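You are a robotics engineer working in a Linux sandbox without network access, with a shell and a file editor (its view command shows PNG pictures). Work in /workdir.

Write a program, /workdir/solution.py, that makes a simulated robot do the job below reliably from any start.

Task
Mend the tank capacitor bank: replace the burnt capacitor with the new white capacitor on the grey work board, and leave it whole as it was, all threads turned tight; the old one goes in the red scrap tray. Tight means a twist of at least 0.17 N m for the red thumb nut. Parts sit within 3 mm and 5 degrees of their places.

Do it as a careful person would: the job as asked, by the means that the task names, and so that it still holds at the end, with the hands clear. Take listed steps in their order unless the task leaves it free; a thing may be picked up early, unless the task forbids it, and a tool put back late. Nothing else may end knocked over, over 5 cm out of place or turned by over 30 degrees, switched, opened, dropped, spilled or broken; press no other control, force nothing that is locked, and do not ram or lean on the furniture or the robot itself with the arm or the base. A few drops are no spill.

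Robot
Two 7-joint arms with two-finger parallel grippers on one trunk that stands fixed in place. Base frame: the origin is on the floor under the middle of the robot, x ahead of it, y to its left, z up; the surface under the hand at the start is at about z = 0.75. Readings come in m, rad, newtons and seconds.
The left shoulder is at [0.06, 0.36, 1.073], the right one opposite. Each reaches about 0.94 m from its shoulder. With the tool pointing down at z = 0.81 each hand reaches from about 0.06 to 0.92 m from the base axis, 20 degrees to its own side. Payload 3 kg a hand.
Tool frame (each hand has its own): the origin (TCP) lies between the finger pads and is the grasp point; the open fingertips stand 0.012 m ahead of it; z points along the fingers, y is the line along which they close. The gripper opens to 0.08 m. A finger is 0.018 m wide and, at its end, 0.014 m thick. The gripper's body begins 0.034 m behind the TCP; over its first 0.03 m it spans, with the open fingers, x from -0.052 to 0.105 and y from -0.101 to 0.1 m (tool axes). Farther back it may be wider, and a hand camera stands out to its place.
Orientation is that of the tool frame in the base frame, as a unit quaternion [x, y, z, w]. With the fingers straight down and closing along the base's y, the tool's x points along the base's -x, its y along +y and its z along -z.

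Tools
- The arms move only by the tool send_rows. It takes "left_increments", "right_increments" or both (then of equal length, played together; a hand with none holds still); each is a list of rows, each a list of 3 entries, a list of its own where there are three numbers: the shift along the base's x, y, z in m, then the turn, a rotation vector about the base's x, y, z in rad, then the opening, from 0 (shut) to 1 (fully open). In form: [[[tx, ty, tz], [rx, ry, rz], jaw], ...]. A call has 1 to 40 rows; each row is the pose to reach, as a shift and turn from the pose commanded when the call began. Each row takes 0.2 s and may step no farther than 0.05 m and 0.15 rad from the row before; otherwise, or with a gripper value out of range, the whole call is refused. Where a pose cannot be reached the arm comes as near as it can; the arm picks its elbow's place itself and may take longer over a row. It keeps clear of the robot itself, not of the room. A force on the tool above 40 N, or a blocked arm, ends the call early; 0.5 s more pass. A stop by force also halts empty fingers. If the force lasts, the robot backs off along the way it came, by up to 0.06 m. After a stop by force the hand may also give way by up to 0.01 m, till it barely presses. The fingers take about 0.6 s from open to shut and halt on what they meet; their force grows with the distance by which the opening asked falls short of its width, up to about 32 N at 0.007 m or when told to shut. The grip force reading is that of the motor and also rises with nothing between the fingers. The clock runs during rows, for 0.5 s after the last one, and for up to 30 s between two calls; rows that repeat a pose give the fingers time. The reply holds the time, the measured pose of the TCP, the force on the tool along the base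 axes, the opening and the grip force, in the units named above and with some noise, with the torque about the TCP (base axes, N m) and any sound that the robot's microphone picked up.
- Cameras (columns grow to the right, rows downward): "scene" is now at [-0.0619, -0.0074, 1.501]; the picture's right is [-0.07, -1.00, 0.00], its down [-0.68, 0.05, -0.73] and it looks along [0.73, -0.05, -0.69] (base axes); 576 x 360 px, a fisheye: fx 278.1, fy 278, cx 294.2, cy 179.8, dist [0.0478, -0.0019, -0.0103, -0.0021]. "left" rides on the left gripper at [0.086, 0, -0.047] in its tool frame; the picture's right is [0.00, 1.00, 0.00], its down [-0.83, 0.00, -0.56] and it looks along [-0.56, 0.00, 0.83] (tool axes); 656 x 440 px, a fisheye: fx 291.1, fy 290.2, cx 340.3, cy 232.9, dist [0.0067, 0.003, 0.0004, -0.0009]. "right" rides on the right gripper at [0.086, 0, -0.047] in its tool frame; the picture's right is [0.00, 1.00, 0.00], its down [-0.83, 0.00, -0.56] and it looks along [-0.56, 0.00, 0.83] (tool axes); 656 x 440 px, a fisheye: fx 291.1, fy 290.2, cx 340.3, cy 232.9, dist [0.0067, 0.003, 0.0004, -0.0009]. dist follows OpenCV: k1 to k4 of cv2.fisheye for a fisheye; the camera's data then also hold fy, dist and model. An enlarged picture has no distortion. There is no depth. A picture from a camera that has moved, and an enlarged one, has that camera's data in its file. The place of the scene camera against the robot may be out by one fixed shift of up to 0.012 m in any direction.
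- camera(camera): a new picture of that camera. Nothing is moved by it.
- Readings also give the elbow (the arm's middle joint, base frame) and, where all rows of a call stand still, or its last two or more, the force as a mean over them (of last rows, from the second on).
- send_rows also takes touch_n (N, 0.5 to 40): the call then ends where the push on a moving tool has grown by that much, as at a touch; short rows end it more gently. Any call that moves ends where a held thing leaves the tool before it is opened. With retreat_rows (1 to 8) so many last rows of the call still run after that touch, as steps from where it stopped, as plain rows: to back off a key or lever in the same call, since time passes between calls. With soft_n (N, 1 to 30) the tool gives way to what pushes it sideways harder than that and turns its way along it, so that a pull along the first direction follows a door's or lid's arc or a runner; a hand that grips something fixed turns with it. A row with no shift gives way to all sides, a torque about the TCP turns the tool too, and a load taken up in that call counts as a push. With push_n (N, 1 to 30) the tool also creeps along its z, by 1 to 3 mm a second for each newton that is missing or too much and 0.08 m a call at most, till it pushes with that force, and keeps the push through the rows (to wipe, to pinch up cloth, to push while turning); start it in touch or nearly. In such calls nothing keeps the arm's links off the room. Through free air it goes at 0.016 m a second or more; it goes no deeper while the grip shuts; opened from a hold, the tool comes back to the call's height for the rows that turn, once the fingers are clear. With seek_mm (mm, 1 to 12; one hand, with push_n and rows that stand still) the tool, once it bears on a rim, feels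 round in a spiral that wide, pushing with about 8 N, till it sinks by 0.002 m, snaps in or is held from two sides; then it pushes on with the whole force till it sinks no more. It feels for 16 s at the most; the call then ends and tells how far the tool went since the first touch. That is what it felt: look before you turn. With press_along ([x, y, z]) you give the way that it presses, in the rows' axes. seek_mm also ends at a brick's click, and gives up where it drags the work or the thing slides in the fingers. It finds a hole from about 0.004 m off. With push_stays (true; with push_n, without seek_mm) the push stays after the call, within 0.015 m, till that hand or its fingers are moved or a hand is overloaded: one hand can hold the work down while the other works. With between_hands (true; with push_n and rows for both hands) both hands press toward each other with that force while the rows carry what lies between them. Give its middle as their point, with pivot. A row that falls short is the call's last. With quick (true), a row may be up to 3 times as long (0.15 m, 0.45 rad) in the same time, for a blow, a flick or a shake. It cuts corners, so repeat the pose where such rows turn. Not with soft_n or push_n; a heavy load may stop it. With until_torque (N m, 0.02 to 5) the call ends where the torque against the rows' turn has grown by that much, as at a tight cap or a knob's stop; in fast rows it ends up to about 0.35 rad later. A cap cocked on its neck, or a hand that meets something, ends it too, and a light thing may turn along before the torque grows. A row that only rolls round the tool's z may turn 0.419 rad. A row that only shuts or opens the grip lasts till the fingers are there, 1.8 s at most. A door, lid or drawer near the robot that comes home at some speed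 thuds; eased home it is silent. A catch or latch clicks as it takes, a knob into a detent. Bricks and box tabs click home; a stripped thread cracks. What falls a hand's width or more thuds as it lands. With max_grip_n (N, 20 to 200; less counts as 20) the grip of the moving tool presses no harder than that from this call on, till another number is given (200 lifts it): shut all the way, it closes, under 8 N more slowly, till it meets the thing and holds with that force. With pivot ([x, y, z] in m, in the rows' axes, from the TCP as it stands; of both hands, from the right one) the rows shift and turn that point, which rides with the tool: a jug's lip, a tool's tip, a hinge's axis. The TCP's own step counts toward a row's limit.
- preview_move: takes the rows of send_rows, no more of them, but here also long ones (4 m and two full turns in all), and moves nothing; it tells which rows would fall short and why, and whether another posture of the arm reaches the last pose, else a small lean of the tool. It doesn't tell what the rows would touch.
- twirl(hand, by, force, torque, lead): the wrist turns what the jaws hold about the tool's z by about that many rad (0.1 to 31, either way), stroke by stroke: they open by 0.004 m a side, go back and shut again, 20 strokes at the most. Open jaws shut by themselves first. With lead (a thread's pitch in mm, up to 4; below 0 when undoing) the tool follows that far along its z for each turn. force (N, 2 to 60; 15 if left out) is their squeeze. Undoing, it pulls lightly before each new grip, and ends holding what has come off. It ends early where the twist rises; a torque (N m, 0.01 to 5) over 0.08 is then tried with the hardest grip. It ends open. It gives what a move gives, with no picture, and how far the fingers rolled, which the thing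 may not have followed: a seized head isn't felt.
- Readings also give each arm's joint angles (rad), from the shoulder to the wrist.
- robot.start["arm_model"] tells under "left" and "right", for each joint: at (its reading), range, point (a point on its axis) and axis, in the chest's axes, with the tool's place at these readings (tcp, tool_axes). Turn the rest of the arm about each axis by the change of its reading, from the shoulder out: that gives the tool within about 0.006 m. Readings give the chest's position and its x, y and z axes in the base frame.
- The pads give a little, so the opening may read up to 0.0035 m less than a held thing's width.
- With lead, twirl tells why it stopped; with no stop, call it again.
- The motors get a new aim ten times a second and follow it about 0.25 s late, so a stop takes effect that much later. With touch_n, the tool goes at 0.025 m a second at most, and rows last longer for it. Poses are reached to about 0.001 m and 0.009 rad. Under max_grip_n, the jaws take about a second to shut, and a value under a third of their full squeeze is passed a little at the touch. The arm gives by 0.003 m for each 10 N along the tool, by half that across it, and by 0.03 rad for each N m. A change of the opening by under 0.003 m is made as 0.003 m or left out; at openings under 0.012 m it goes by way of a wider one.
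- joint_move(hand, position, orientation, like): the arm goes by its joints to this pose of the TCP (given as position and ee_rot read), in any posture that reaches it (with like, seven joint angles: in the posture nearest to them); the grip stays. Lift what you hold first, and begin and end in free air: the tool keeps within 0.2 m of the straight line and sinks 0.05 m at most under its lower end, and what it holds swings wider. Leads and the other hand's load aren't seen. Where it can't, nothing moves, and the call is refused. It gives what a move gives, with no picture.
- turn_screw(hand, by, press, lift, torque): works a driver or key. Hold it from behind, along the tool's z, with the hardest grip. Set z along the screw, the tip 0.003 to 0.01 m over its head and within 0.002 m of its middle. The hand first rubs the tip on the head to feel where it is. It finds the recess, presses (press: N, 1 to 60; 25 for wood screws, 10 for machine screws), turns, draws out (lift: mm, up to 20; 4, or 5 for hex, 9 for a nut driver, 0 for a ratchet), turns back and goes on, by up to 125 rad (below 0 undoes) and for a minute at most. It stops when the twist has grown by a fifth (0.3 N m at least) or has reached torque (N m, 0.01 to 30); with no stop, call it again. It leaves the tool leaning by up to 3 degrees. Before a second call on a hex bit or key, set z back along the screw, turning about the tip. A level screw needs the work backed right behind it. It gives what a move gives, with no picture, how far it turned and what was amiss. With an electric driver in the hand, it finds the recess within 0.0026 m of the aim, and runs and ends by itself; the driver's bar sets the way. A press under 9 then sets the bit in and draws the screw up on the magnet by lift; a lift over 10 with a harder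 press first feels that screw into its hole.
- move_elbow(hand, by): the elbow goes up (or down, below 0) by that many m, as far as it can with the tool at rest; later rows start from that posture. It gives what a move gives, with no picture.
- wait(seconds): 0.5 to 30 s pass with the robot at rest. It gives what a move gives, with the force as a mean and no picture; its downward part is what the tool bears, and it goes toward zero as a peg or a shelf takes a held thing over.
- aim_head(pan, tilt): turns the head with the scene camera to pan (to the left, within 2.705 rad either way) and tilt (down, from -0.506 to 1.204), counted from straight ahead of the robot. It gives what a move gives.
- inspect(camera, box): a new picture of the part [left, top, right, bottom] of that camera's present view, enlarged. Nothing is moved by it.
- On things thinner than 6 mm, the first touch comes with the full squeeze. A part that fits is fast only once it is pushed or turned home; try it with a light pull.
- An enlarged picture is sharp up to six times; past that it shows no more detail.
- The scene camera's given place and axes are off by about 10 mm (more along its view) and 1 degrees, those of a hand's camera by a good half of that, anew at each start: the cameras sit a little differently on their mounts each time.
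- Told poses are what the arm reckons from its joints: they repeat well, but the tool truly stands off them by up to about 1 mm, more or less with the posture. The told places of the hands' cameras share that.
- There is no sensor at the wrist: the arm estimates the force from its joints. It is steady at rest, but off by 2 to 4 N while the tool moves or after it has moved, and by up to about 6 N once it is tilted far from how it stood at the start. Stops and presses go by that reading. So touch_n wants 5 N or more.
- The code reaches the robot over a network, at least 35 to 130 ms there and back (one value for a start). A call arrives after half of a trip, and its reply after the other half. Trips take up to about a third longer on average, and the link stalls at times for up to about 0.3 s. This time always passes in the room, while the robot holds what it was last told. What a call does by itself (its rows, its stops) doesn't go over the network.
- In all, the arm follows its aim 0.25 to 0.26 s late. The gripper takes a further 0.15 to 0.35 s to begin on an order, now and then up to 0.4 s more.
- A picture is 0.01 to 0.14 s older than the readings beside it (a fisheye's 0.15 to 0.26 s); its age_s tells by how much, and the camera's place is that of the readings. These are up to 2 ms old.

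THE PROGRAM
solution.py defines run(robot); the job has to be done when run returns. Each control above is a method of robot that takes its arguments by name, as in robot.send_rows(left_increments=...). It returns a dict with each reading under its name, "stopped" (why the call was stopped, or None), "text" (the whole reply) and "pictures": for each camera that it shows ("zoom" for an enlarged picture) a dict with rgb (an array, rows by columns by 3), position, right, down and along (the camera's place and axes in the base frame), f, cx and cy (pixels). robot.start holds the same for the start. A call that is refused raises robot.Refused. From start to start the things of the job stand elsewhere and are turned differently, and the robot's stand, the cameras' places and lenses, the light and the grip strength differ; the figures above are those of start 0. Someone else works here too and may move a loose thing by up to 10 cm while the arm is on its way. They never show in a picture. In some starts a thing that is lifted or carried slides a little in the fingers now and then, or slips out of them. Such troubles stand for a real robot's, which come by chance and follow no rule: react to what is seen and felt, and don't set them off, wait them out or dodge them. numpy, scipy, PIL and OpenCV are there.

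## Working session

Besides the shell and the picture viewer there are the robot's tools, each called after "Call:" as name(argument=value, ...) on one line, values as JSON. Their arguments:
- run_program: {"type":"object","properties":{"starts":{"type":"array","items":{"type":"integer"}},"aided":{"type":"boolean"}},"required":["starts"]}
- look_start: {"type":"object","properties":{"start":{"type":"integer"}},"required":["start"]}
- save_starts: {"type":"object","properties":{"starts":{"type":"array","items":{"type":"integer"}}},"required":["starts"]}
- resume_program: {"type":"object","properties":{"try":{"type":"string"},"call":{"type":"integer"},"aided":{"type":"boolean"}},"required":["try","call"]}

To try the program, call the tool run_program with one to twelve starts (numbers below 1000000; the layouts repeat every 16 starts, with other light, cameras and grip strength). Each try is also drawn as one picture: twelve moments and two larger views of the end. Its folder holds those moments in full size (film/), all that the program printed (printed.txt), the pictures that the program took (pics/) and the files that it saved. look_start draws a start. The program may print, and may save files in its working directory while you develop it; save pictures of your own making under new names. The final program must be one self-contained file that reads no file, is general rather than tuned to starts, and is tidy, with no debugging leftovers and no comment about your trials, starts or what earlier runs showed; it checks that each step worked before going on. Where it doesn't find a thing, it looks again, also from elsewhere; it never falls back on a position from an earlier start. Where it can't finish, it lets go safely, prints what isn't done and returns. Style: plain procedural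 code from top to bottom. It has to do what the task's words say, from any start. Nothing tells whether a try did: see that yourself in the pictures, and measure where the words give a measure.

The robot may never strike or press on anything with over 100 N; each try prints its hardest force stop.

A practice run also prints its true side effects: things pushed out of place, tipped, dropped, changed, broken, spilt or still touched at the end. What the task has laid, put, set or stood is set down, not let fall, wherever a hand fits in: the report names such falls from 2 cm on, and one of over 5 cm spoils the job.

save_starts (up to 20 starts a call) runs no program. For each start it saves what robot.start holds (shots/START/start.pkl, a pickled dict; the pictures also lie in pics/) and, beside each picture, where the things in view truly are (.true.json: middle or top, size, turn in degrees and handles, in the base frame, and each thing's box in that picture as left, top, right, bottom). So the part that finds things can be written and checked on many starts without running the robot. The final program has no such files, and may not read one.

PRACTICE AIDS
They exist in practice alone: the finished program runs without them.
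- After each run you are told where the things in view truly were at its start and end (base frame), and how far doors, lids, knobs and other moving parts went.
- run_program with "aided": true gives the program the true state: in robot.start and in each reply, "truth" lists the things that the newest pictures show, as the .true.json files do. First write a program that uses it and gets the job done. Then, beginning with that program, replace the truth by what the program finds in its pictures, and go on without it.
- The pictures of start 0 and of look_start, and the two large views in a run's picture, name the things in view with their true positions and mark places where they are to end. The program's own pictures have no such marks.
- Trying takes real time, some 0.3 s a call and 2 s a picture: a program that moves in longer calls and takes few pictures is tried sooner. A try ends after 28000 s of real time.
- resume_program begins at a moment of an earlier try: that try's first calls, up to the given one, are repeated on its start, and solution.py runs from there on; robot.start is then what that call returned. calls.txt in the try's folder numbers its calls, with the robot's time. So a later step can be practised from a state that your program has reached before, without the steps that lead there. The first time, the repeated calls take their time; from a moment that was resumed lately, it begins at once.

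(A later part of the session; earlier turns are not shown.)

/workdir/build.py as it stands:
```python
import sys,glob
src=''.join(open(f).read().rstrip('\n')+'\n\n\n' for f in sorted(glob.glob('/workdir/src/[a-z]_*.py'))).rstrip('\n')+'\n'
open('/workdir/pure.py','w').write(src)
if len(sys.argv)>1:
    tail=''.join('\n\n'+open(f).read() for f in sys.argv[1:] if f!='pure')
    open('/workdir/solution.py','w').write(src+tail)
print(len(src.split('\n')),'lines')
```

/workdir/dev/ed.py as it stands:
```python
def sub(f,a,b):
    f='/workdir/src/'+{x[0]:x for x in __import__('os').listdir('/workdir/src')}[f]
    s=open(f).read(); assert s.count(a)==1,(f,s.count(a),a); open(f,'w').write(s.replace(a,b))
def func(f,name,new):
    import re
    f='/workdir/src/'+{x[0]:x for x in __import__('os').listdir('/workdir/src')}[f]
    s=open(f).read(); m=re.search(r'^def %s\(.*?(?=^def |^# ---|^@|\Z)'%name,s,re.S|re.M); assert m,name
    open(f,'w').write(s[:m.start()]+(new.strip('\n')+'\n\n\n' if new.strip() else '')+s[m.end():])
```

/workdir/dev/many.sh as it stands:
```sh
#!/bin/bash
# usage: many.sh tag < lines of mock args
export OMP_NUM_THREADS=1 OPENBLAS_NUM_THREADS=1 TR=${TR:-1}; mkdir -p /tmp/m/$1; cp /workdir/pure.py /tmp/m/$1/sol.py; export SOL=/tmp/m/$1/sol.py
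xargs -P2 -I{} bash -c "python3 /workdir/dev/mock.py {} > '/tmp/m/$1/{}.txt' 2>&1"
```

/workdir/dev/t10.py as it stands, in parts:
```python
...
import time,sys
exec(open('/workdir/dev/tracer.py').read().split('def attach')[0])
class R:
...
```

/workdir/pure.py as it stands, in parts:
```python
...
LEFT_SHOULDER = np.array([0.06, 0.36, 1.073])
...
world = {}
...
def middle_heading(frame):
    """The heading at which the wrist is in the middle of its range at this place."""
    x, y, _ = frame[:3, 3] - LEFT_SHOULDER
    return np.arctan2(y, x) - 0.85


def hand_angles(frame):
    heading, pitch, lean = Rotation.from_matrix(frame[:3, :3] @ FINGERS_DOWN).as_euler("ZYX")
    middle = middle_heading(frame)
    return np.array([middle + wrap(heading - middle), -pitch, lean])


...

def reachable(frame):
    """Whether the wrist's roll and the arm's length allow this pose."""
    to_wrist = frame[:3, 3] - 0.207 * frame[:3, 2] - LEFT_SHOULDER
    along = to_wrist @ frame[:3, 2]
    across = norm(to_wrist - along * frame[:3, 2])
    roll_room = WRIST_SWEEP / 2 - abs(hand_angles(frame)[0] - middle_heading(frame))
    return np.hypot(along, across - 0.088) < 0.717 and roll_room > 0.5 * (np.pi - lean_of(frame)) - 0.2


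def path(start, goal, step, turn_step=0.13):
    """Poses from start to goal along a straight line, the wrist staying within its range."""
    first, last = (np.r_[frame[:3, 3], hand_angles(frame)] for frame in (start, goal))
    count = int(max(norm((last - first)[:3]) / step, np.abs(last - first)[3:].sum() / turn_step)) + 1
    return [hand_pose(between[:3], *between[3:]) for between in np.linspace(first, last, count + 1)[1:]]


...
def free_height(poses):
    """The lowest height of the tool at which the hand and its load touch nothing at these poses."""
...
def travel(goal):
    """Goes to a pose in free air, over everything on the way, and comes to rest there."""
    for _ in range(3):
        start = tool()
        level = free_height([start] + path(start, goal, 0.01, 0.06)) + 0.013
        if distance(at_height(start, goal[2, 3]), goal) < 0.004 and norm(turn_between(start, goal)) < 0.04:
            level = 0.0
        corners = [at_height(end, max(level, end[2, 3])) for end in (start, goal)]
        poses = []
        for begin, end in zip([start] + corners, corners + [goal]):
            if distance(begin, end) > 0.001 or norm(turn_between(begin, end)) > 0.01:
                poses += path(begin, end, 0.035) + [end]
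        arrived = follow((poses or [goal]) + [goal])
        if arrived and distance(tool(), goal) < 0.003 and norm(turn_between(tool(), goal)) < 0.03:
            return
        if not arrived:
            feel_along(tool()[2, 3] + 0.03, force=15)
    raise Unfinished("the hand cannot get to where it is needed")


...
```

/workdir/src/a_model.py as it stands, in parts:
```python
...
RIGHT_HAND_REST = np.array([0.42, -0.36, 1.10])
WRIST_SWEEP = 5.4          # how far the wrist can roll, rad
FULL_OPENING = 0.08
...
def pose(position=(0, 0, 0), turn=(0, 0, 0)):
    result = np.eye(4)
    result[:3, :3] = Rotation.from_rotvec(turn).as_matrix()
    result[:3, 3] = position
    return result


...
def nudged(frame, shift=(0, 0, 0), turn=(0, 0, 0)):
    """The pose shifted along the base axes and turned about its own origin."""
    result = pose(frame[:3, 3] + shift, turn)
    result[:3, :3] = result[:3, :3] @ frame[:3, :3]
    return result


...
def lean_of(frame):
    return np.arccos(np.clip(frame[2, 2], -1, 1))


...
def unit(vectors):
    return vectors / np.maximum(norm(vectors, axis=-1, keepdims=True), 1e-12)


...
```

```bash
cd /workdir; cat > /tmp/e1.py <<'EOF'
exec(open('/workdir/dev/ed.py').read())
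sub('a','''WRIST_SWEEP = 5.4 ''','''ARM_LENGTH = 0.717         # from the shoulder to the wrist
WRIST_SWEEP = 5.4 ''')
func('c','reachable','''
def overreach(frame):
    """How much longer the arm would have to be for this pose."""
    to_wrist = frame[:3, 3] - 0.207 * frame[:3, 2] - LEFT_SHOULDER
    along = to_wrist @ frame[:3, 2]
    return np.hypot(along, norm(to_wrist - along * frame[:3, 2]) - 0.088) - ARM_LENGTH


def reachable(frame):
    """Whether the wrist's roll and the arm's length allow this pose."""
    roll_room = WRIST_SWEEP / 2 - abs(hand_angles(frame)[0] - middle_heading(frame))
    return overreach(frame) < 0 and roll_room > 0.5 * (np.pi - lean_of(frame)) - 0.2


def drawn_in(poses):
    """The poses, each moved toward the shoulder as far as the arm's length demands."""
    return [nudged(p, unit((LEFT_SHOULDER - p[:3, 3]) * (1, 1, 0)) * 1.2 * max(overreach(p), 0))
            for p in poses]
''')
sub('c','''free_height([start] + path(start, goal, 0.01, 0.06)) + 0.013''','''free_height([start, goal] + drawn_in(path(start, goal, 0.01, 0.06))) + 0.013''')
sub('c','''poses += path(begin, end, 0.035) + [end]''','''poses += drawn_in(path(begin, end, 0.035) + [end])''')
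EOF
python3 /tmp/e1.py
cat > dev/rec.py <<'EOF'
import pickle as _pk, time as _tm, traceback as _tb
class _G:
    def __getattr__(s,n):
        if n in globals(): return globals()[n]
        raise AttributeError(n)
    def __setattr__(s,n,v): globals()[n]=v
def _pack(r):
    r=dict(r); r['pictures']={k:dict(p,rgb=cv2.imencode('.png',np.ascontiguousarray(p['rgb']))[1]) for k,p in (r.get('pictures') or {}).items()}; return r
class _Rec:
    def __init__(s,robot):
        s.robot=robot; s.start=robot.start; s.Refused=robot.Refused; s.f=open('log.pkl','wb'); _pk.dump(('start',{},_pack(robot.start)),s.f); s.n=0
    def __getattr__(s,name):
        f=getattr(s.robot,name)
        def g(**k):
            s.n+=1
            try: r=f(**k)
            except s.Refused as e:
                _pk.dump((name,k,dict(refused=str(e))),s.f); s.f.flush(); raise
            _pk.dump((name,k,_pack(r)),s.f); s.f.flush(); return r
        return g
_run=run
def run(robot):
    R=_Rec(robot); f=open('trace.txt','w')
    attach(_G(),2,f,lambda:R.n)
    try: _run(R)
    except Exception: print(_tb.format_exc()[-900:])
    print('t',world['reading']['t'],'cpu',round(_tm.process_time()))
EOF
python3 - <<'EOF'
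s=open('/workdir/dev/tracer.py').read()
s=s.replace("def attach(S,level=1):","def attach(S,level=1,file=None,count=lambda:''):").replace("print('%6.1f'%W['reading']['t'],*a,flush=True)","print('%6.1f'%W['reading']['t'],count(),*a,flush=True,file=file)")
s=s.replace("; c=np.sqrt(.5); TRUE[:3,:3]=[[c,-c,0],[c,c,0],[0,0,1]]","; TRUE[:2,:2]=np.sqrt(.5)*np.array([[1,-1],[1,1]])")
open('/workdir/dev/tracer.py','w').write(s)
EOF
python3 build.py; printf '1 1 slide\n2 3 drop2=up drop5=lie\n' | dev/many.sh b; grep -E "VERDICT|Stopped|Looking|CRASH|REACH|DROP|Error" /tmp/m/b/*.txt
```

```text
1313 lines
/tmp/m/b/1 1 slide.txt:VERDICT ok t 723 own cpu 13 pictures 60
/tmp/m/b/2 3 drop2=up drop5=lie.txt:   [mock 268] DROP sleeve1 lie [  93. -100.    9.] yaw -130
/tmp/m/b/2 3 drop2=up drop5=lie.txt:Looking for the sleeve 2 again: it slipped out of the fingers.
/tmp/m/b/2 3 drop2=up drop5=lie.txt:Stopped: the fingers cannot get round the sleeve 2. Not done: taking the bank apart, putting the burnt capacitor in the tray, fitting the new capacitor, putting the bank together, tightening the nuts.
/tmp/m/b/2 3 drop2=up drop5=lie.txt:   [mock 286] OUT OF REACH [0.809 0.088 1.   ] [-2.36  0.    0.  ]
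/tmp/m/b/2 3 drop2=up drop5=lie.txt:VERDICT ['guard', 'sleeve0', 'nut0', 'sleeve1', 'nut1', 'new', 'burnt'] t 286 own cpu 7 pictures 21
```

```bash
cd /workdir; python3 build.py dev/tracer.py dev/rec.py; python3 -c "import ast;ast.parse(open('solution.py').read())"
python3 - > /tmp/jobs_c.txt <<'EOF'
import random
random.seed(1); k=100
for n in range(1,15):
    for mode in ('up','lie','back'):
        strip=n in (3,6,9,12); nut=n in (1,2,13,14)
        if mode=='lie' and (strip or nut): continue
        k+=1; print(random.randrange(16),k,'drop%d=%s'%(n,mode))
for name,after in (('new',0),('new',7),('new',7),('tray',0),('tray',6),('base',0),('base',3),('base',9),('guard',11),('bar',8),('nut0',12),('sleeve1',9)):
    k+=1; print(random.randrange(16),k,'move=%s after=%d'%(name,after))
EOF
wc -l /tmp/jobs_c.txt; (nohup nice -n 19 dev/many.sh c < /tmp/jobs_c.txt > /dev/null 2>&1 &)
```

```text
1313 lines
46 /tmp/jobs_c.txt
```

Call:
run_program(starts=[0,1,2,3,4,5,7,8,9,10,13,14], aided=true)

```text
start 0: the program ran to its end; ended at 350 s after 172 calls; force stops 0; side effects: none; picture: runs/012_start0/film.png
truly, at the start (base frame, m): white capacitor middle [0.802, 0.095, 0.796], turned -135.0 degrees; white capacitor middle [0.776, 0.069, 0.796], turned -135.0 degrees; white capacitor middle [0.697, 0.091, 0.782], turned -169.0 degrees; white capacitor middle [0.725, 0.018, 0.796], turned -135.0 degrees; copper bus bar middle [0.764, 0.057, 0.824], turned -135.0 degrees; blue spacer sleeve middle [0.823, 0.116, 0.828], turned -135.0 degrees; blue spacer sleeve middle [0.704, -0.003, 0.828], turned -135.0 degrees; yellow guard middle [0.764, 0.057, 0.846], turned -135.0 degrees; red thumb nut middle [0.823, 0.116, 0.847], turned -135.0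 degrees; red thumb nut middle [0.704, -0.003, 0.847], turned -135.0 degrees; burnt capacitor middle [0.751, 0.044, 0.796], turned -135.0 degrees; red scrap tray top [0.641, -0.112, 0.76], turned -99.0 degrees; red scrap tray middle [0.641, -0.112, 0.77], turned -99.0 degrees; tank bank leaflet middle [0.827, -0.184, 0.883], turned -135.0 degrees
truly, at the end (base frame, m): white capacitor middle [0.802, 0.095, 0.796], turned -135.0 degrees; white capacitor middle [0.776, 0.069, 0.796], turned -135.0 degrees; white capacitor middle [0.697, 0.09, 0.782], turned -169.0 degrees; white capacitor middle [0.726, 0.018, 0.796], turned -135.0 degrees; copper bus bar middle [0.764, 0.056, 0.824], turned -135.0 degrees; blue spacer sleeve middle [0.704, -0.003, 0.828], turned -135.0 degrees; yellow guard middle [0.764, 0.056, 0.846], turned -135.0 degrees; red thumb nut middle [0.823, 0.116, 0.847], turned -135.0 degrees; red thumb nut middle [0.704, -0.003, 0.847], turned -135.0 degrees; burnt capacitor middle [0.751, 0.044, 0.796], turned -135.0 degrees; red scrap tray top [0.641, -0.112, 0.76], turned -99.0 degrees; capacitor bank base middle [0.764, 0.057, 0.806], turned -135.0 degrees; grey work board middle [0.764, 0.057, 0.758], turned -135.0 degrees; tank bank leaflet middle [0.827, -0.184, 0.883], turned -135.0 degrees; supply lead plug middle [0.98, 0.031, 0.753], turned -135.0 degrees; red scrap tray middle [0.641, -0.112, 0.77], turned -99.0 degrees
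Looking for the nut 1 again: the fingers met something on their way to it.
Looking for the nut 1 again: the fingers met something on their way to it.
Looking for the nut 1 again: the fingers met something on their way to it.
Looking for the nut 1 again: the fingers met something on their way to it.
Looking for the nut 1 again: the fingers met something on their way to it.
Looking for the nut 1 again: the fingers met something on their way to it.
Looking for the nut 1 again: the fingers met something on their way to it.
Stopped: the nut 1 does not go where it belongs. Not done: taking the bank apart, putting the burnt capacitor in the tray, fitting the new capacitor, putting the bank together, tightening the nuts.
t 350.0 cpu 22

start 1: the program ran to its end; ended at 680 s after 175 calls; force stops 0; side effects: none; picture: runs/012_start1/film.png
truly, at the start (base frame, m): white capacitor middle [0.802, 0.095, 0.796], turned -135.0 degrees; white capacitor middle [0.776, 0.069, 0.796], turned -135.0 degrees; white capacitor middle [0.83, 0.013, 0.782], turned -85.0 degrees; white capacitor middle [0.725, 0.018, 0.796], turned -135.0 degrees; copper bus bar middle [0.764, 0.057, 0.824], turned -135.0 degrees; blue spacer sleeve middle [0.823, 0.116, 0.828], turned -135.0 degrees; blue spacer sleeve middle [0.704, -0.003, 0.828], turned -135.0 degrees; yellow guard middle [0.764, 0.057, 0.846], turned -135.0 degrees; red thumb nut middle [0.823, 0.116, 0.847], turned -135.0 degrees; red thumb nut middle [0.704, -0.003, 0.847], turned -135.0 degrees; burnt capacitor middle [0.751, 0.044, 0.796], turned -135.0 degrees; red scrap tray top [0.559, -0.099, 0.76], turned -135.0 degrees; red scrap tray middle [0.559, -0.099, 0.77], turned -135.0 degrees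; tank bank leaflet middle [0.83, -0.187, 0.883], turned -136.0 degrees; capacitor bank base middle [0.764, 0.057, 0.806], turned -135.0 degrees; grey work board middle [0.764, 0.057, 0.758], turned -135.0 degrees
truly, at the end (base frame, m): white capacitor middle [0.802, 0.095, 0.796], turned -135.0 degrees; white capacitor middle [0.777, 0.069, 0.796], turned -135.0 degrees; white capacitor middle [0.83, 0.013, 0.782], turned -85.0 degrees; white capacitor middle [0.726, 0.018, 0.796], turned -135.0 degrees; copper bus bar middle [0.764, 0.056, 0.824], turned -135.0 degrees; blue spacer sleeve middle [0.704, -0.003, 0.828], turned -135.0 degrees; yellow guard middle [0.764, 0.056, 0.846], turned -135.0 degrees; red thumb nut middle [0.823, 0.116, 0.847], turned -135.0 degrees; red thumb nut middle [0.704, -0.003, 0.847], turned -135.0 degrees; burnt capacitor middle [0.751, 0.044, 0.796], turned -135.0 degrees; red scrap tray top [0.559, -0.099, 0.76], turned -135.0 degrees; capacitor bank base middle [0.764, 0.057, 0.806], turned -135.0 degrees; grey work board middle [0.764, 0.057, 0.758], turned -135.0 degrees; supply lead plug middle [0.98, 0.031, 0.753], turned -135.0 degrees; tank bank leaflet middle [0.83, -0.187, 0.883], turned -136.0 degrees; red scrap tray middle [0.559, -0.099, 0.77], turned -135.0 degrees
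Looking for the nut 1 again: the fingers met something on their way to it.
Looking for the nut 1 again: the fingers met something on their way to it.
Looking for the nut 1 again: the fingers met something on their way to it.
Looking for the nut 1 again: the fingers met something on their way to it.
Looking for the nut 1 again: the fingers met something on their way to it.
Looking for the nut 1 again: the fingers met something on their way to it.
Looking for the nut 1 again: the fingers met something on their way to it.
Stopped: the nut 1 does not go where it belongs. Not done: taking the bank apart, putting the burnt capacitor in the tray, fitting the new capacitor, putting the bank together, tightening the nuts.
t 679.9 cpu 362

start 2: the program ran to its end; ended at 683 s after 316 calls; force stops 0; side effects: none; picture: runs/012_start2/film.png
truly, at the start (base frame, m): white capacitor middle [0.802, 0.095, 0.796], turned -135.0 degrees; white capacitor middle [0.776, 0.069, 0.796], turned -135.0 degrees; white capacitor middle [0.667, -0.073, 0.782], turned 123.0 degrees; white capacitor middle [0.725, 0.019, 0.796], turned -135.0 degrees; copper bus bar middle [0.764, 0.057, 0.824], turned -135.0 degrees; blue spacer sleeve middle [0.704, -0.003, 0.828], turned -135.0 degrees; yellow guard middle [0.764, 0.057, 0.846], turned -135.0 degrees; red thumb nut middle [0.823, 0.116, 0.847], turned -135.0 degrees; red thumb nut middle [0.704, -0.003, 0.847], turned -135.0 degrees; burnt capacitor middle [0.751, 0.044, 0.796], turned -135.0 degrees; red scrap tray top [0.559, -0.099, 0.76], turned -135.0 degrees; red scrap tray middle [0.559, -0.099, 0.77], turned -135.0 degrees; tank bank leaflet middle [0.827, -0.183, 0.883], turned -135.0 degrees
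truly, at the end (base frame, m): white capacitor middle [0.773, 0.072, 0.796], turned -137.0 degrees; white capacitor middle [0.746, 0.048, 0.796], turned 91.0 degrees; white capacitor middle [0.721, 0.023, 0.796], turned -136.0 degrees; copper bus bar middle [0.76, 0.06, 0.824], turned -137.0 degrees; blue spacer sleeve middle [0.699, 0.003, 0.828], turned 150.0 degrees; yellow guard middle [0.76, 0.06, 0.846], turned -137.0 degrees; red thumb nut middle [0.821, 0.118, 0.847], turned 3.0 degrees; red thumb nut middle [0.699, 0.002, 0.847], turned 60.0 degrees; burnt capacitor middle [0.558, -0.099, 0.786], turned -78.0 degrees; red scrap tray top [0.558, -0.099, 0.76], turned -135.0 degrees; capacitor bank base middle [0.76, 0.06, 0.806], turned -137.0 degrees; grey work board middle [0.763, 0.056, 0.758], turned -135.0 degrees; tank bank leaflet middle [0.827, -0.183, 0.883], turned -135.0 degrees; red scrap tray middle [0.558, -0.099, 0.77], turned -135.0 degrees
truly, parts that move: bench supply voltage knob turns from 0 (shut) to 270 (open) degrees: 0 at the start, 0 to 0 on the way, 0 at the end
The bank is mended.
t 682.5 cpu 16

start 3: the program ran to its end; ended at 240 s after 63 calls; force stops 0; side effects: none; picture: runs/012_start3/film.png
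truly, at the start (base frame, m): white capacitor middle [0.802, 0.095, 0.796], turned -135.0 degrees; white capacitor middle [0.776, 0.069, 0.796], turned -135.0 degrees; white capacitor middle [0.645, -0.123, 0.782], turned 136.0 degrees; white capacitor middle [0.725, 0.019, 0.796], turned -135.0 degrees; copper bus bar middle [0.764, 0.057, 0.824], turned -135.0 degrees; blue spacer sleeve middle [0.704, -0.003, 0.828], turned -135.0 degrees; yellow guard middle [0.764, 0.057, 0.846], turned -135.0 degrees; red thumb nut middle [0.823, 0.116, 0.847], turned -135.0 degrees; red thumb nut middle [0.704, -0.003, 0.847], turned -135.0 degrees; burnt capacitor middle [0.751, 0.044, 0.796], turned -135.0 degrees; red scrap tray top [0.559, -0.099, 0.76], turned -135.0 degrees; red scrap tray middle [0.559, -0.099, 0.77], turned -135.0 degrees; tank bank leaflet middle [0.827, -0.183, 0.883], turned -135.0 degrees; capacitor bank base middle [0.764, 0.057, 0.806], turned -135.0 degrees; grey work board middle [0.764, 0.057, 0.758], turned -135.0 degrees
truly, at the end (base frame, m): white capacitor middle [0.802, 0.095, 0.796], turned -135.0 degrees; white capacitor middle [0.776, 0.069, 0.796], turned -135.0 degrees; white capacitor middle [0.645, -0.123, 0.782], turned 136.0 degrees; white capacitor middle [0.726, 0.018, 0.796], turned -135.0 degrees; copper bus bar middle [0.764, 0.057, 0.824], turned -135.0 degrees; blue spacer sleeve middle [0.704, -0.003, 0.828], turned -135.0 degrees; yellow guard middle [0.764, 0.057, 0.846], turned -135.0 degrees; red thumb nut middle [0.823, 0.116, 0.847], turned -135.0 degrees; red thumb nut middle [0.704, -0.003, 0.847], turned -135.0 degrees; burnt capacitor middle [0.751, 0.044, 0.796], turned -135.0 degrees; red scrap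 tray top [0.559, -0.099, 0.76], turned -135.0 degrees; capacitor bank base middle [0.764, 0.057, 0.806], turned -135.0 degrees; grey work board middle [0.764, 0.057, 0.758], turned -135.0 degrees; tank bank leaflet middle [0.827, -0.183, 0.883], turned -135.0 degrees; supply lead plug middle [0.98, 0.032, 0.753], turned -135.0 degrees; red scrap tray middle [0.559, -0.099, 0.77], turned -135.0 degrees
truly, parts that move: bench supply voltage knob turns from 0 (shut) to 270 (open) degrees: 0 at the start, 0 to 0 on the way, 0 at the end
Looking for the nut 1 again: the fingers met something on their way to it.
Looking for the nut 1 again: the fingers met something on their way to it.
Stopped: the bank cannot be found. Not done: taking the bank apart, putting the burnt capacitor in the tray, fitting the new capacitor, putting the bank together, tightening the nuts.
t 240.1 cpu 136

start 4: the program ran to its end; ended at 708 s after 318 calls; force stops 0; side effects: none; picture: runs/012_start4/film.png
truly, at the start (base frame, m): white capacitor middle [0.802, 0.095, 0.796], turned -135.0 degrees; white capacitor middle [0.776, 0.069, 0.796], turned -135.0 degrees; white capacitor middle [0.75, 0.164, 0.782], turned -9.0 degrees; white capacitor middle [0.725, 0.019, 0.796], turned -135.0 degrees; copper bus bar middle [0.764, 0.057, 0.824], turned -135.0 degrees; blue spacer sleeve middle [0.823, 0.116, 0.828], turned -135.0 degrees; blue spacer sleeve middle [0.704, -0.003, 0.828], turned -135.0 degrees; yellow guard middle [0.764, 0.057, 0.846], turned -135.0 degrees; red thumb nut middle [0.823, 0.116, 0.847], turned -135.0 degrees; red thumb nut middle [0.704, -0.003, 0.847], turned -135.0 degrees; burnt capacitor middle [0.751, 0.044, 0.796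], turned -135.0 degrees; red scrap tray top [0.61, -0.146, 0.76], turned 115.0 degrees; red scrap tray middle [0.61, -0.146, 0.77], turned 115.0 degrees; tank bank leaflet middle [0.827, -0.183, 0.883], turned -135.0 degrees; capacitor bank base middle [0.764, 0.057, 0.806], turned -135.0 degrees; gate transformer board middle [0.838, -0.444, 0.764], turned 40.0 degrees
truly, at the end (base frame, m): white capacitor middle [0.802, 0.097, 0.796], turned -136.0 degrees; white capacitor middle [0.776, 0.072, 0.796], turned -136.0 degrees; white capacitor middle [0.751, 0.047, 0.796], turned -71.0 degrees; white capacitor middle [0.725, 0.022, 0.796], turned -136.0 degrees; copper bus bar middle [0.763, 0.059, 0.824], turned -136.0 degrees; blue spacer sleeve middle [0.703, 0.0, 0.828], turned 163.0 degrees; yellow guard middle [0.764, 0.06, 0.846], turned -135.0 degrees; red thumb nut middle [0.824, 0.118, 0.847], turned 5.0 degrees; red thumb nut middle [0.703, 0.0, 0.847], turned 85.0 degrees; burnt capacitor middle [0.611, -0.146, 0.786], turned -75.0 degrees; red scrap tray top [0.611, -0.146, 0.76], turned 115.0 degrees; capacitor bank base middle [0.763, 0.059, 0.806], turned -136.0 degrees; grey work board middle [0.764, 0.057, 0.758], turned -135.0 degrees; tank bank leaflet middle [0.827, -0.183, 0.883], turned -135.0 degrees; red scrap tray middle [0.611, -0.146, 0.77], turned 115.0 degrees
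truly, parts that move: bench supply voltage knob turns from 0 (shut) to 270 (open) degrees: 0 at the start, 0 to 0 on the way, 0 at the end
The bank is mended.
t 707.9 cpu 15

start 5: the program ran to its end; ended at 161 s after 52 calls; force stops 0; side effects: bank base was pushed out of place; picture: runs/012_start5/film.png
truly, at the start (base frame, m): white capacitor middle [0.802, 0.095, 0.796], turned -135.0 degrees; white capacitor middle [0.776, 0.069, 0.796], turned -135.0 degrees; white capacitor middle [0.642, -0.158, 0.782], turned -144.0 degrees; white capacitor middle [0.725, 0.019, 0.796], turned -135.0 degrees; copper bus bar middle [0.764, 0.057, 0.824], turned -135.0 degrees; blue spacer sleeve middle [0.704, -0.003, 0.828], turned -135.0 degrees; yellow guard middle [0.764, 0.057, 0.846], turned -135.0 degrees; red thumb nut middle [0.823, 0.116, 0.847], turned -135.0 degrees; red thumb nut middle [0.704, -0.003, 0.847], turned -135.0 degrees; burnt capacitor middle [0.751, 0.044, 0.796], turned -135.0 degrees; red scrap tray top [0.595, -0.047, 0.76], turned -110.0 degrees; red scrap tray middle [0.595, -0.047, 0.77], turned -110.0 degrees; tank bank leaflet middle [0.82, -0.196, 0.883], turned -136.0 degrees; capacitor bank base middle [0.764, 0.057, 0.806], turned -135.0 degrees; grey work board middle [0.764, 0.057, 0.758], turned -135.0 degrees
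truly, at the end (base frame, m): white capacitor middle [0.697, 0.107, 0.796], turned -90.0 degrees; white capacitor middle [0.697, 0.071, 0.796], turned -90.0 degrees; white capacitor middle [0.642, -0.158, 0.782], turned -144.0 degrees; white capacitor middle [0.696, -0.001, 0.796], turned -90.0 degrees; copper bus bar middle [0.697, 0.053, 0.824], turned -90.0 degrees; blue spacer sleeve middle [0.697, 0.137, 0.828], turned -90.0 degrees; blue spacer sleeve middle [0.696, -0.031, 0.827], turned -90.0 degrees; yellow guard middle [0.697, 0.053, 0.846], turned -90.0 degrees; red thumb nut middle [0.697, 0.137, 0.847], turned -90.0 degrees; red thumb nut middle [0.696, -0.031, 0.847], turned -91.0 degrees; burnt capacitor middle [0.697, 0.035, 0.796], turned -90.0 degrees; red scrap tray top [0.587, -0.056, 0.76], turned -119.0 degrees; capacitor bank base middle [0.697, 0.053, 0.806], turned -90.0 degrees; grey work board middle [0.764, 0.057, 0.758], turned -135.0 degrees; red scrap tray middle [0.587, -0.056, 0.77], turned -119.0 degrees; tank bank leaflet middle [0.82, -0.196, 0.883], turned -136.0 degrees
Looking for the nut 1 again: the fingers met something on their way to it.
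Stopped: the bank cannot be found. Not done: taking the bank apart, putting the burnt capacitor in the tray, fitting the new capacitor, putting the bank together, tightening the nuts.
t 160.8 cpu 69

start 7: the program ran to its end; ended at 667 s after 323 calls; force stops 0; side effects: none; picture: runs/012_start7/film.png
truly, at the start (base frame, m): white capacitor middle [0.802, 0.095, 0.796], turned -135.0 degrees; white capacitor middle [0.776, 0.069, 0.796], turned -135.0 degrees; white capacitor middle [0.641, -0.027, 0.782], turned 0.0 degrees; white capacitor middle [0.725, 0.019, 0.796], turned -135.0 degrees; copper bus bar middle [0.764, 0.057, 0.824], turned -135.0 degrees; blue spacer sleeve middle [0.823, 0.116, 0.828], turned -135.0 degrees; blue spacer sleeve middle [0.704, -0.003, 0.828], turned -135.0 degrees; yellow guard middle [0.764, 0.057, 0.846], turned -135.0 degrees; red thumb nut middle [0.823, 0.116, 0.847], turned -135.0 degrees; red thumb nut middle [0.704, -0.003, 0.847], turned -135.0 degrees; burnt capacitor middle [0.751, 0.044, 0.796], turned -135.0 degrees; red scrap tray top [0.559, -0.099, 0.76], turned -135.0 degrees; red scrap tray middle [0.559, -0.099, 0.77], turned -135.0 degrees; tank bank leaflet middle [0.816, -0.204, 0.883], turned -135.0 degrees; capacitor bank base middle [0.764, 0.057, 0.806], turned -135.0 degrees; grey work board middle [0.764, 0.057, 0.758], turned -135.0 degrees
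truly, at the end (base frame, m): white capacitor middle [0.804, 0.098, 0.796], turned -138.0 degrees; white capacitor middle [0.778, 0.074, 0.796], turned -138.0 degrees; white capacitor middle [0.752, 0.049, 0.796], turned -92.0 degrees; white capacitor middle [0.725, 0.025, 0.796], turned -138.0 degrees; copper bus bar middle [0.764, 0.062, 0.824], turned -138.0 degrees; blue spacer sleeve middle [0.702, 0.005, 0.828], turned 172.0 degrees; yellow guard middle [0.765, 0.062, 0.846], turned -138.0 degrees; red thumb nut middle [0.826, 0.118, 0.847], turned 1.0 degrees; red thumb nut middle [0.702, 0.005, 0.847], turned 61.0 degrees; burnt capacitor middle [0.561, -0.099, 0.786], turned -75.0 degrees; red scrap tray top [0.559, -0.099, 0.76], turned -135.0 degrees; capacitor bank base middle [0.764, 0.062, 0.806], turned -138.0 degrees; grey work board middle [0.764, 0.057, 0.758], turned -135.0 degrees; tank bank leaflet middle [0.816, -0.204, 0.883], turned -135.0 degrees; red scrap tray middle [0.559, -0.099, 0.77], turned -135.0 degrees; supply lead plug middle [0.98, 0.032, 0.753], turned -135.0 degrees
The bank is mended.
t 667.0 cpu 15

start 8: the program ran to its end; ended at 382 s after 172 calls; force stops 0; side effects: none; picture: runs/012_start8/film.png
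truly, at the start (base frame, m): white capacitor middle [0.802, 0.095, 0.796], turned -135.0 degrees; white capacitor middle [0.776, 0.069, 0.796], turned -135.0 degrees; white capacitor middle [0.654, -0.026, 0.782], turned 121.0 degrees; white capacitor middle [0.725, 0.018, 0.796], turned -135.0 degrees; copper bus bar middle [0.764, 0.057, 0.824], turned -135.0 degrees; blue spacer sleeve middle [0.704, -0.003, 0.828], turned -135.0 degrees; yellow guard middle [0.764, 0.057, 0.846], turned -135.0 degrees; red thumb nut middle [0.823, 0.116, 0.847], turned -135.0 degrees; red thumb nut middle [0.704, -0.003, 0.847], turned -135.0 degrees; burnt capacitor middle [0.751, 0.044, 0.796], turned -135.0 degrees; red scrap tray top [0.559, -0.099, 0.76], turned -135.0 degrees; red scrap tray middle [0.559, -0.099, 0.77], turned -135.0 degrees; tank bank leaflet middle [0.827, -0.184, 0.883], turned -135.0 degrees; capacitor bank base middle [0.764, 0.057, 0.806], turned -135.0 degrees; grey work board middle [0.764, 0.057, 0.758], turned -135.0 degrees
truly, at the end (base frame, m): white capacitor middle [0.802, 0.095, 0.796], turned -135.0 degrees; white capacitor middle [0.776, 0.069, 0.796], turned -135.0 degrees; white capacitor middle [0.654, -0.026, 0.782], turned 121.0 degrees; white capacitor middle [0.726, 0.018, 0.796], turned -135.0 degrees; copper bus bar middle [0.764, 0.056, 0.824], turned -135.0 degrees; blue spacer sleeve middle [0.704, -0.003, 0.828], turned -135.0 degrees; yellow guard middle [0.764, 0.056, 0.846], turned -135.0 degrees; red thumb nut middle [0.823, 0.116, 0.847], turned -135.0 degrees; red thumb nut middle [0.704, -0.003, 0.847], turned -135.0 degrees; burnt capacitor middle [0.751, 0.044, 0.796], turned -135.0 degrees; red scrap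 tray top [0.559, -0.099, 0.76], turned -135.0 degrees; capacitor bank base middle [0.764, 0.056, 0.806], turned -135.0 degrees; grey work board middle [0.764, 0.057, 0.758], turned -135.0 degrees; tank bank leaflet middle [0.827, -0.184, 0.883], turned -135.0 degrees; supply lead plug middle [0.98, 0.031, 0.753], turned -135.0 degrees; red scrap tray middle [0.559, -0.099, 0.77], turned -135.0 degrees
Looking for the nut 1 again: the fingers met something on their way to it.
Looking for the nut 1 again: the fingers met something on their way to it.
Looking for the nut 1 again: the fingers met something on their way to it.
Looking for the nut 1 again: the fingers met something on their way to it.
Looking for the nut 1 again: the fingers met something on their way to it.
Looking for the nut 1 again: the fingers met something on their way to it.
Looking for the nut 1 again: the fingers met something on their way to it.
Stopped: the nut 1 does not go where it belongs. Not done: taking the bank apart, putting the burnt capacitor in the tray, fitting the new capacitor, putting the bank together, tightening the nuts.
t 381.9 cpu 49

start 9: the program ran to its end; ended at 676 s after 322 calls; force stops 0; side effects: none; picture: runs/012_start9/film.png
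truly, at the start (base frame, m): white capacitor middle [0.802, 0.095, 0.796], turned -135.0 degrees; white capacitor middle [0.776, 0.069, 0.796], turned -135.0 degrees; white capacitor middle [0.643, -0.027, 0.782], turned 134.0 degrees; white capacitor middle [0.725, 0.018, 0.796], turned -135.0 degrees; copper bus bar middle [0.764, 0.057, 0.824], turned -135.0 degrees; blue spacer sleeve middle [0.823, 0.116, 0.828], turned -135.0 degrees; blue spacer sleeve middle [0.704, -0.003, 0.828], turned -135.0 degrees; yellow guard middle [0.764, 0.057, 0.846], turned -135.0 degrees; red thumb nut middle [0.823, 0.116, 0.847], turned -135.0 degrees; red thumb nut middle [0.704, -0.003, 0.847], turned -135.0 degrees; burnt capacitor middle [0.751, 0.044, 0.796], turned -135.0 degrees; red scrap tray top [0.559, -0.099, 0.76], turned -135.0 degrees; red scrap tray middle [0.559, -0.099, 0.77], turned -135.0 degrees; tank bank leaflet middle [0.827, -0.184, 0.883], turned -135.0 degrees
truly, at the end (base frame, m): white capacitor middle [0.803, 0.095, 0.796], turned -135.0 degrees; white capacitor middle [0.778, 0.069, 0.796], turned -135.0 degrees; white capacitor middle [0.753, 0.044, 0.796], turned 43.0 degrees; white capacitor middle [0.727, 0.019, 0.796], turned -135.0 degrees; copper bus bar middle [0.765, 0.057, 0.824], turned -135.0 degrees; blue spacer sleeve middle [0.706, -0.002, 0.828], turned 178.0 degrees; yellow guard middle [0.766, 0.057, 0.846], turned -136.0 degrees; red thumb nut middle [0.825, 0.116, 0.847], turned 34.0 degrees; red thumb nut middle [0.706, -0.002, 0.847], turned 113.0 degrees; burnt capacitor middle [0.559, -0.101, 0.786], turned -76.0 degrees; red scrap tray top [0.559, -0.1, 0.76], turned -135.0 degrees; capacitor bank base middle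 [0.765, 0.057, 0.806], turned -135.0 degrees; grey work board middle [0.764, 0.056, 0.758], turned -135.0 degrees; tank bank leaflet middle [0.827, -0.184, 0.883], turned -135.0 degrees; red scrap tray middle [0.559, -0.1, 0.77], turned -135.0 degrees
truly, parts that move: bench supply current limit knob turns from 0 (shut) to 270 (open) degrees: 135 at the start, 135 to 135 on the way, 135 at the end; bench supply voltage knob turns from 0 (shut) to 270 (open) degrees: 0 at the start, 0 to 0 on the way, 0 at the end
The bank is mended.
t 675.9 cpu 16

start 10: the program ran to its end; ended at 31 s after 18 calls; force stops 0; side effects: none; picture: runs/012_start10/film.png
truly, at the start (base frame, m): white capacitor middle [0.802, 0.095, 0.796], turned -135.0 degrees; white capacitor middle [0.776, 0.069, 0.796], turned -135.0 degrees; white capacitor middle [0.752, 0.147, 0.782], turned 106.0 degrees; white capacitor middle [0.725, 0.019, 0.796], turned -135.0 degrees; copper bus bar middle [0.764, 0.057, 0.824], turned -135.0 degrees; blue spacer sleeve middle [0.823, 0.116, 0.828], turned -135.0 degrees; blue spacer sleeve middle [0.704, -0.003, 0.828], turned -135.0 degrees; yellow guard middle [0.764, 0.057, 0.846], turned -135.0 degrees; red thumb nut middle [0.823, 0.116, 0.847], turned -135.0 degrees; red thumb nut middle [0.704, -0.003, 0.847], turned -135.0 degrees; burnt capacitor middle [0.751, 0.044, 0.796], turned -135.0 degrees; red scrap tray top [0.559, -0.099, 0.76], turned -135.0 degrees; red scrap tray middle [0.559, -0.099, 0.77], turned -135.0 degrees; tank bank leaflet middle [0.821, -0.193, 0.883], turned -136.0 degrees; capacitor bank base middle [0.764, 0.057, 0.806], turned -135.0 degrees; gate transformer board middle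 [0.838, -0.444, 0.764], turned 40.0 degrees
truly, at the end (base frame, m): white capacitor middle [0.802, 0.095, 0.796], turned -135.0 degrees; white capacitor middle [0.776, 0.069, 0.796], turned -135.0 degrees; white capacitor middle [0.752, 0.147, 0.782], turned 106.0 degrees; white capacitor middle [0.725, 0.019, 0.796], turned -135.0 degrees; copper bus bar middle [0.764, 0.057, 0.824], turned -135.0 degrees; blue spacer sleeve middle [0.704, -0.003, 0.828], turned -135.0 degrees; yellow guard middle [0.764, 0.057, 0.846], turned -135.0 degrees; red thumb nut middle [0.823, 0.116, 0.847], turned -135.0 degrees; red thumb nut middle [0.704, -0.003, 0.847], turned -135.0 degrees; burnt capacitor middle [0.751, 0.044, 0.796], turned -135.0 degrees; red scrap tray top [0.559, -0.099, 0.76], turned -135.0 degrees; tank bank leaflet middle [0.821, -0.193, 0.883], turned -136.0 degrees; capacitor bank base middle [0.764, 0.057, 0.806], turned -135.0 degrees; grey work board middle [0.764, 0.057, 0.758], turned -135.0 degrees; red scrap tray middle [0.559, -0.099, 0.77], turned -135.0 degrees; supply lead plug middle [0.98, 0.032, 0.753], turned -135.0 degrees
Stopped: the bank does not stand where it seemed to. Not done: taking the bank apart, putting the burnt capacitor in the tray, fitting the new capacitor, putting the bank together, tightening the nuts.
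t 31.2 cpu 2

start 13: the program ran to its end; ended at 680 s after 316 calls; force stops 0; side effects: none; picture: runs/012_start13/film.png
truly, at the start (base frame, m): white capacitor middle [0.802, 0.095, 0.796], turned -135.0 degrees; white capacitor middle [0.776, 0.069, 0.796], turned -135.0 degrees; white capacitor middle [0.615, 0.004, 0.782], turned -35.0 degrees; white capacitor middle [0.725, 0.018, 0.796], turned -135.0 degrees; copper bus bar middle [0.764, 0.057, 0.824], turned -135.0 degrees; blue spacer sleeve middle [0.823, 0.116, 0.828], turned -135.0 degrees; blue spacer sleeve middle [0.704, -0.003, 0.828], turned -135.0 degrees; yellow guard middle [0.764, 0.057, 0.846], turned -135.0 degrees; red thumb nut middle [0.823, 0.116, 0.847], turned -135.0 degrees; red thumb nut middle [0.704, -0.003, 0.847], turned -135.0 degrees; burnt capacitor middle [0.751, 0.044, 0.796], turned -135.0 degrees; red scrap tray top [0.559, -0.099, 0.76], turned -135.0 degrees; red scrap tray middle [0.559, -0.099, 0.77], turned -135.0 degrees; tank bank leaflet middle [0.827, -0.184, 0.883], turned -135.0 degrees; capacitor bank base middle [0.764, 0.057, 0.806], turned -135.0 degrees; grey work board middle [0.764, 0.057, 0.758], turned -135.0 degrees
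truly, at the end (base frame, m): white capacitor middle [0.799, 0.098, 0.796], turned -136.0 degrees; white capacitor middle [0.772, 0.072, 0.796], turned -135.0 degrees; white capacitor middle [0.746, 0.047, 0.796], turned -95.0 degrees; white capacitor middle [0.721, 0.022, 0.796], turned -136.0 degrees; copper bus bar middle [0.76, 0.059, 0.824], turned -135.0 degrees; blue spacer sleeve middle [0.7, 0.001, 0.828], turned 179.0 degrees; yellow guard middle [0.76, 0.061, 0.846], turned -136.0 degrees; red thumb nut middle [0.82, 0.119, 0.847], turned -26.0 degrees; red thumb nut middle [0.7, 0.001, 0.847], turned 106.0 degrees; burnt capacitor middle [0.558, -0.099, 0.786], turned -78.0 degrees; red scrap tray top [0.558, -0.099, 0.76], turned -135.0 degrees; capacitor bank base middle [0.76, 0.06, 0.806], turned -135.0 degrees; grey work board middle [0.764, 0.056, 0.758], turned -135.0 degrees; tank bank leaflet middle [0.827, -0.184, 0.883], turned -135.0 degrees; red scrap tray middle [0.558, -0.099, 0.77], turned -135.0 degrees
truly, parts that move: bench supply voltage knob turns from 0 (shut) to 270 (open) degrees: 0 at the start, 0 to 0 on the way, 0 at the end
The bank is mended.
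t 680.4 cpu 15

start 14: the program ran to its end; ended at 335 s after 158 calls; force stops 0; side effects: none; picture: runs/012_start14/film.png
truly, at the start (base frame, m): white capacitor middle [0.802, 0.095, 0.796], turned -135.0 degrees; white capacitor middle [0.776, 0.069, 0.796], turned -135.0 degrees; white capacitor middle [0.744, -0.086, 0.782], turned -149.0 degrees; white capacitor middle [0.725, 0.019, 0.796], turned -135.0 degrees; copper bus bar middle [0.764, 0.057, 0.824], turned -135.0 degrees; blue spacer sleeve middle [0.823, 0.116, 0.828], turned -135.0 degrees; blue spacer sleeve middle [0.704, -0.003, 0.828], turned -135.0 degrees; yellow guard middle [0.764, 0.057, 0.846], turned -135.0 degrees; red thumb nut middle [0.823, 0.116, 0.847], turned -135.0 degrees; red thumb nut middle [0.704, -0.003, 0.847], turned -135.0 degrees; burnt capacitor middle [0.751, 0.044, 0.796], turned -135.0 degrees; red scrap tray top [0.622, -0.136, 0.76], turned -46.0 degrees; tank bank leaflet middle [0.827, -0.183, 0.883], turned -135.0 degrees; red scrap tray middle [0.622, -0.136, 0.77], turned -46.0 degrees; gate transformer board middle [0.838, -0.444, 0.764], turned 40.0 degrees; capacitor bank base middle [0.764, 0.057, 0.806], turned -135.0 degrees
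truly, at the end (base frame, m): white capacitor middle [0.8, 0.095, 0.796], turned -138.0 degrees; white capacitor middle [0.774, 0.071, 0.796], turned -138.0 degrees; white capacitor middle [0.744, -0.086, 0.782], turned -149.0 degrees; white capacitor middle [0.72, 0.023, 0.796], turned -138.0 degrees; copper bus bar middle [0.76, 0.059, 0.824], turned -138.0 degrees; blue spacer sleeve middle [0.698, 0.002, 0.828], turned -138.0 degrees; yellow guard middle [0.76, 0.059, 0.846], turned -138.0 degrees; red thumb nut middle [0.823, 0.115, 0.847], turned -138.0 degrees; red thumb nut middle [0.698, 0.003, 0.847], turned -138.0 degrees; burnt capacitor middle [0.747, 0.047, 0.796], turned -138.0 degrees; red scrap tray top [0.622, -0.136, 0.76], turned -46.0 degrees; capacitor bank base middle [0.76, 0.059, 0.806], turned -138.0 degrees; grey work board middle [0.764, 0.057, 0.758], turned -135.0 degrees; tank bank leaflet middle [0.827, -0.183, 0.883], turned -135.0 degrees; red scrap tray middle [0.622, -0.136, 0.77], turned -46.0 degrees; supply lead plug middle [0.98, 0.032, 0.753], turned -135.0 degrees
Looking for the nut 1 again: the fingers met something on their way to it.
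Looking for the nut 1 again: the fingers met something on their way to it.
Looking for the nut 1 again: the fingers met something on their way to it.
Looking for the nut 1 again: the fingers met something on their way to it.
Looking for the nut 1 again: the fingers met something on their way to it.
Looking for the nut 1 again: the fingers met something on their way to it.
Looking for the nut 1 again: the fingers met something on their way to it.
Stopped: the nut 1 does not go where it belongs. Not done: taking the bank apart, putting the burnt capacitor in the tray, fitting the new capacitor, putting the bank together, tightening the nuts.
t 335.0 cpu 51
```

```bash
cd /workdir; for s in 0 1 2 3 4 5 7 8 9 10 13 14; do echo "== $s"; grep -E "survey_bank|gauge_height|sink" runs/012_start$s/trace.txt | head -4 | cut -c1-220; done
```

```text
== 0
  20.0 12    survey_bank guard (nut 1,nut 2) = (pic,pic,pic,pic) <27.8 2.4 0.0 y-0.2 l0.0> mount [ 4.  32.1  1.8 -0.9 -2.2 -2.4] share 0.5916 gain [1.2  1.17 1.23]
  26.4 14    sink 0.8658 0.03 = 0.0001 F[-2.0, 1.4, 0.4]
  27.6 15    gauge_height nut 1 = None table 0.7501
  52.7 25    sink 0.8559 = 0.012 F[-2.0, -0.4, -0.1]
== 1
  19.9 12    survey_bank guard (nut 1,nut 2) = (pic,pic,pic,pic) <59.7 2.9 0.0 y-0.2 l0.0> mount [-0.2 54.1 -1.8 -0.4  2.5  1.5] share 0.6841 gain [1.24 1.19 1.15]
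  26.0 14    sink 0.8658 0.03 = 0.002 F[1.7, 1.0, 0.6]
  27.2 15    gauge_height nut 1 = None table 0.7520
  52.2 25    sink 0.8578 = 0.0101 F[0.9, 0.8, 2.1]
== 2
  19.9 12    survey_bank guard (nut 1,nut 2) = (pic,pic,pic,pic) <0.0 1.6 -0.0 y0.1 l0.0> mount [  5.    6.3 -19.5   1.1  -2.   -7.5] share 0.9272 gain [0.75 0.77 0.84]
  26.3 14    sink 0.8658 0.03 = -0.0011 F[-0.9, -0.2, 1.6]
  27.5 15    gauge_height nut 1 = None table 0.7489
 107.7 40    sink 0.7702 0.008 = -0.000815 F[-2.7, 0.7, 2.5]
== 3
  20.3 12    survey_bank guard (nut 1,nut 2) = (pic,pic,pic,pic) <14.2 13.9 -0.0 y0.1 l0.0> mount [ 20.5  11.1 -14.8   8.   -3.2   0.9] share 0.6522 gain [1.   0.99 1.02]
  26.6 14    sink 0.8658 0.03 = 0.0001 F[-1.0, -0.5, -0.5]
  27.8 15    gauge_height nut 1 = None table 0.7501
  82.5 25    sink 0.8559 = 0.0098 F[0.5, 0.9, -0.6]
== 4
  20.8 12    survey_bank guard (nut 1,nut 2) = (pic,pic,pic,pic) <0.9 0.6 -0.0 y-0.1 l0.0> mount [ 2.1 -2.5 -2.9 -4.3 -3.4 -6.3] share 0.9281 gain [1.06 1.   0.95]
  27.3 14    sink 0.8658 0.03 = -0.0002 F[0.2, -0.4, 0.2]
  28.6 15    gauge_height nut 1 = None table 0.7498
 108.3 40    sink 0.7703 0.008 = -0.000638 F[-0.7, -0.7, 1.4]
== 5
  20.0 12    survey_bank guard (nut 1,nut 2) = (pic,pic,pic,pic) <-22.5 22.0 -0.0 y-0.1 l0.0> mount [ 29.6 -12.9  -2.3  -2.2   0.9   2.8] share 0.6426 gain [1.2  1.18 1.21]
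  26.9 14    sink 0.8658 0.03 = -0.0132 F[-0.2, -0.3, -0.5]
  28.4 15    gauge_height nut 1 = None table 0.7368
  54.6 25    sink 0.8426 = 0.0232 F[-0.9, 1.1, 0.5]
== 7
  19.4 12    survey_bank guard (nut 1,nut 2) = (pic,pic,pic,pic) <1.1 -0.4 0.0 y-0.1 l0.0> mount [ -4.9   1.7   1.6   2.3  -4.  -10.2] share 0.9115 gain [1.27 1.22 1.25]
  25.7 14    sink 0.8658 0.03 = 0.0002 F[-0.9, -0.3, 1.6]
  26.9 15    gauge_height nut 1 = None table 0.7502
 105.5 40    sink 0.7714 0.008 = -0.000595 F[-2.8, 0.0, 2.1]
== 8
  19.8 12    survey_bank guard (nut 1,nut 2) = (pic,pic,pic,pic) <24.7 -0.3 0.0 y-0.0 l0.0> mount [  0.1  29.1  -4.4   1.1 -19.9  -2.8] share 0.5961 gain [1.3  1.23 1.2 ]
  26.1 14    sink 0.8658 0.03 = -0.0002 F[1.3, 1.3, 1.0]
  27.3 15    gauge_height nut 1 = None table 0.7498
  52.4 25    sink 0.8556 = 0.012 F[1.5, 1.1, 0.0]
== 9
  19.7 12    survey_bank guard (nut 1,nut 2) = (pic,pic,pic,pic) <-0.5 -1.1 -0.0 y-0.3 l0.0> mount [-10.   -3.5   4.6 -11.3   2.5   9.6] share 0.9587 gain [0.99 0.95 0.92]
  25.9 14    sink 0.8658 0.03 = 1.515e-13 F[-1.0, -0.8, 1.5]
  27.1 15    gauge_height nut 1 = None table 0.7500
 107.7 42    sink 0.7684 0.008 = 0.001285 F[-1.3, 0.4, 0.9]
== 10
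  19.8 12    survey_bank guard (nut 1,nut 2) = (pic,pic,pic,pic) <-27.1 -27.4 -0.0 y-0.1 l0.0> mount [-30.2 -28.    8.3  -4.1  -6.8   3.5] share 0.6639 gain [1.01 1.01 1.02]
  26.8 14    sink 0.8658 0.03 = -0.0303 F[-0.3, 0.6, -0.5]
== 13
  19.7 12    survey_bank guard (nut 1,nut 2) = (pic,pic,pic,pic) <-0.7 0.2 0.0 y-0.3 l0.0> mount [ -7.5  -1.4   9.2 -10.   -8.5  -1.8] share 0.9569 gain [0.95 0.93 0.89]
  26.1 14    sink 0.8658 0.03 = -1.357e-13 F[-0.1, 0.6, 0.2]
  27.2 15    gauge_height nut 1 = None table 0.7500
 104.0 40    sink 0.7708 0.008 = -0.0001723 F[-0.1, -0.2, 1.2]
== 14
  20.0 12    survey_bank guard (nut 1,nut 2) = (pic,pic,pic,pic) <23.9 -24.6 -0.0 y-0.1 l0.0> mount [-16.1  23.2  -7.7   2.3  -0.5   2.4] share 0.6202 gain [1.14 1.11 1.04]
  26.7 14    sink 0.8658 0.03 = -0.0131 F[0.5, -1.3, 0.7]
  28.0 15    gauge_height nut 1 = None table 0.7369
  52.8 25    sink 0.8427 = 0.0229 F[1.3, -0.2, 0.5]
```

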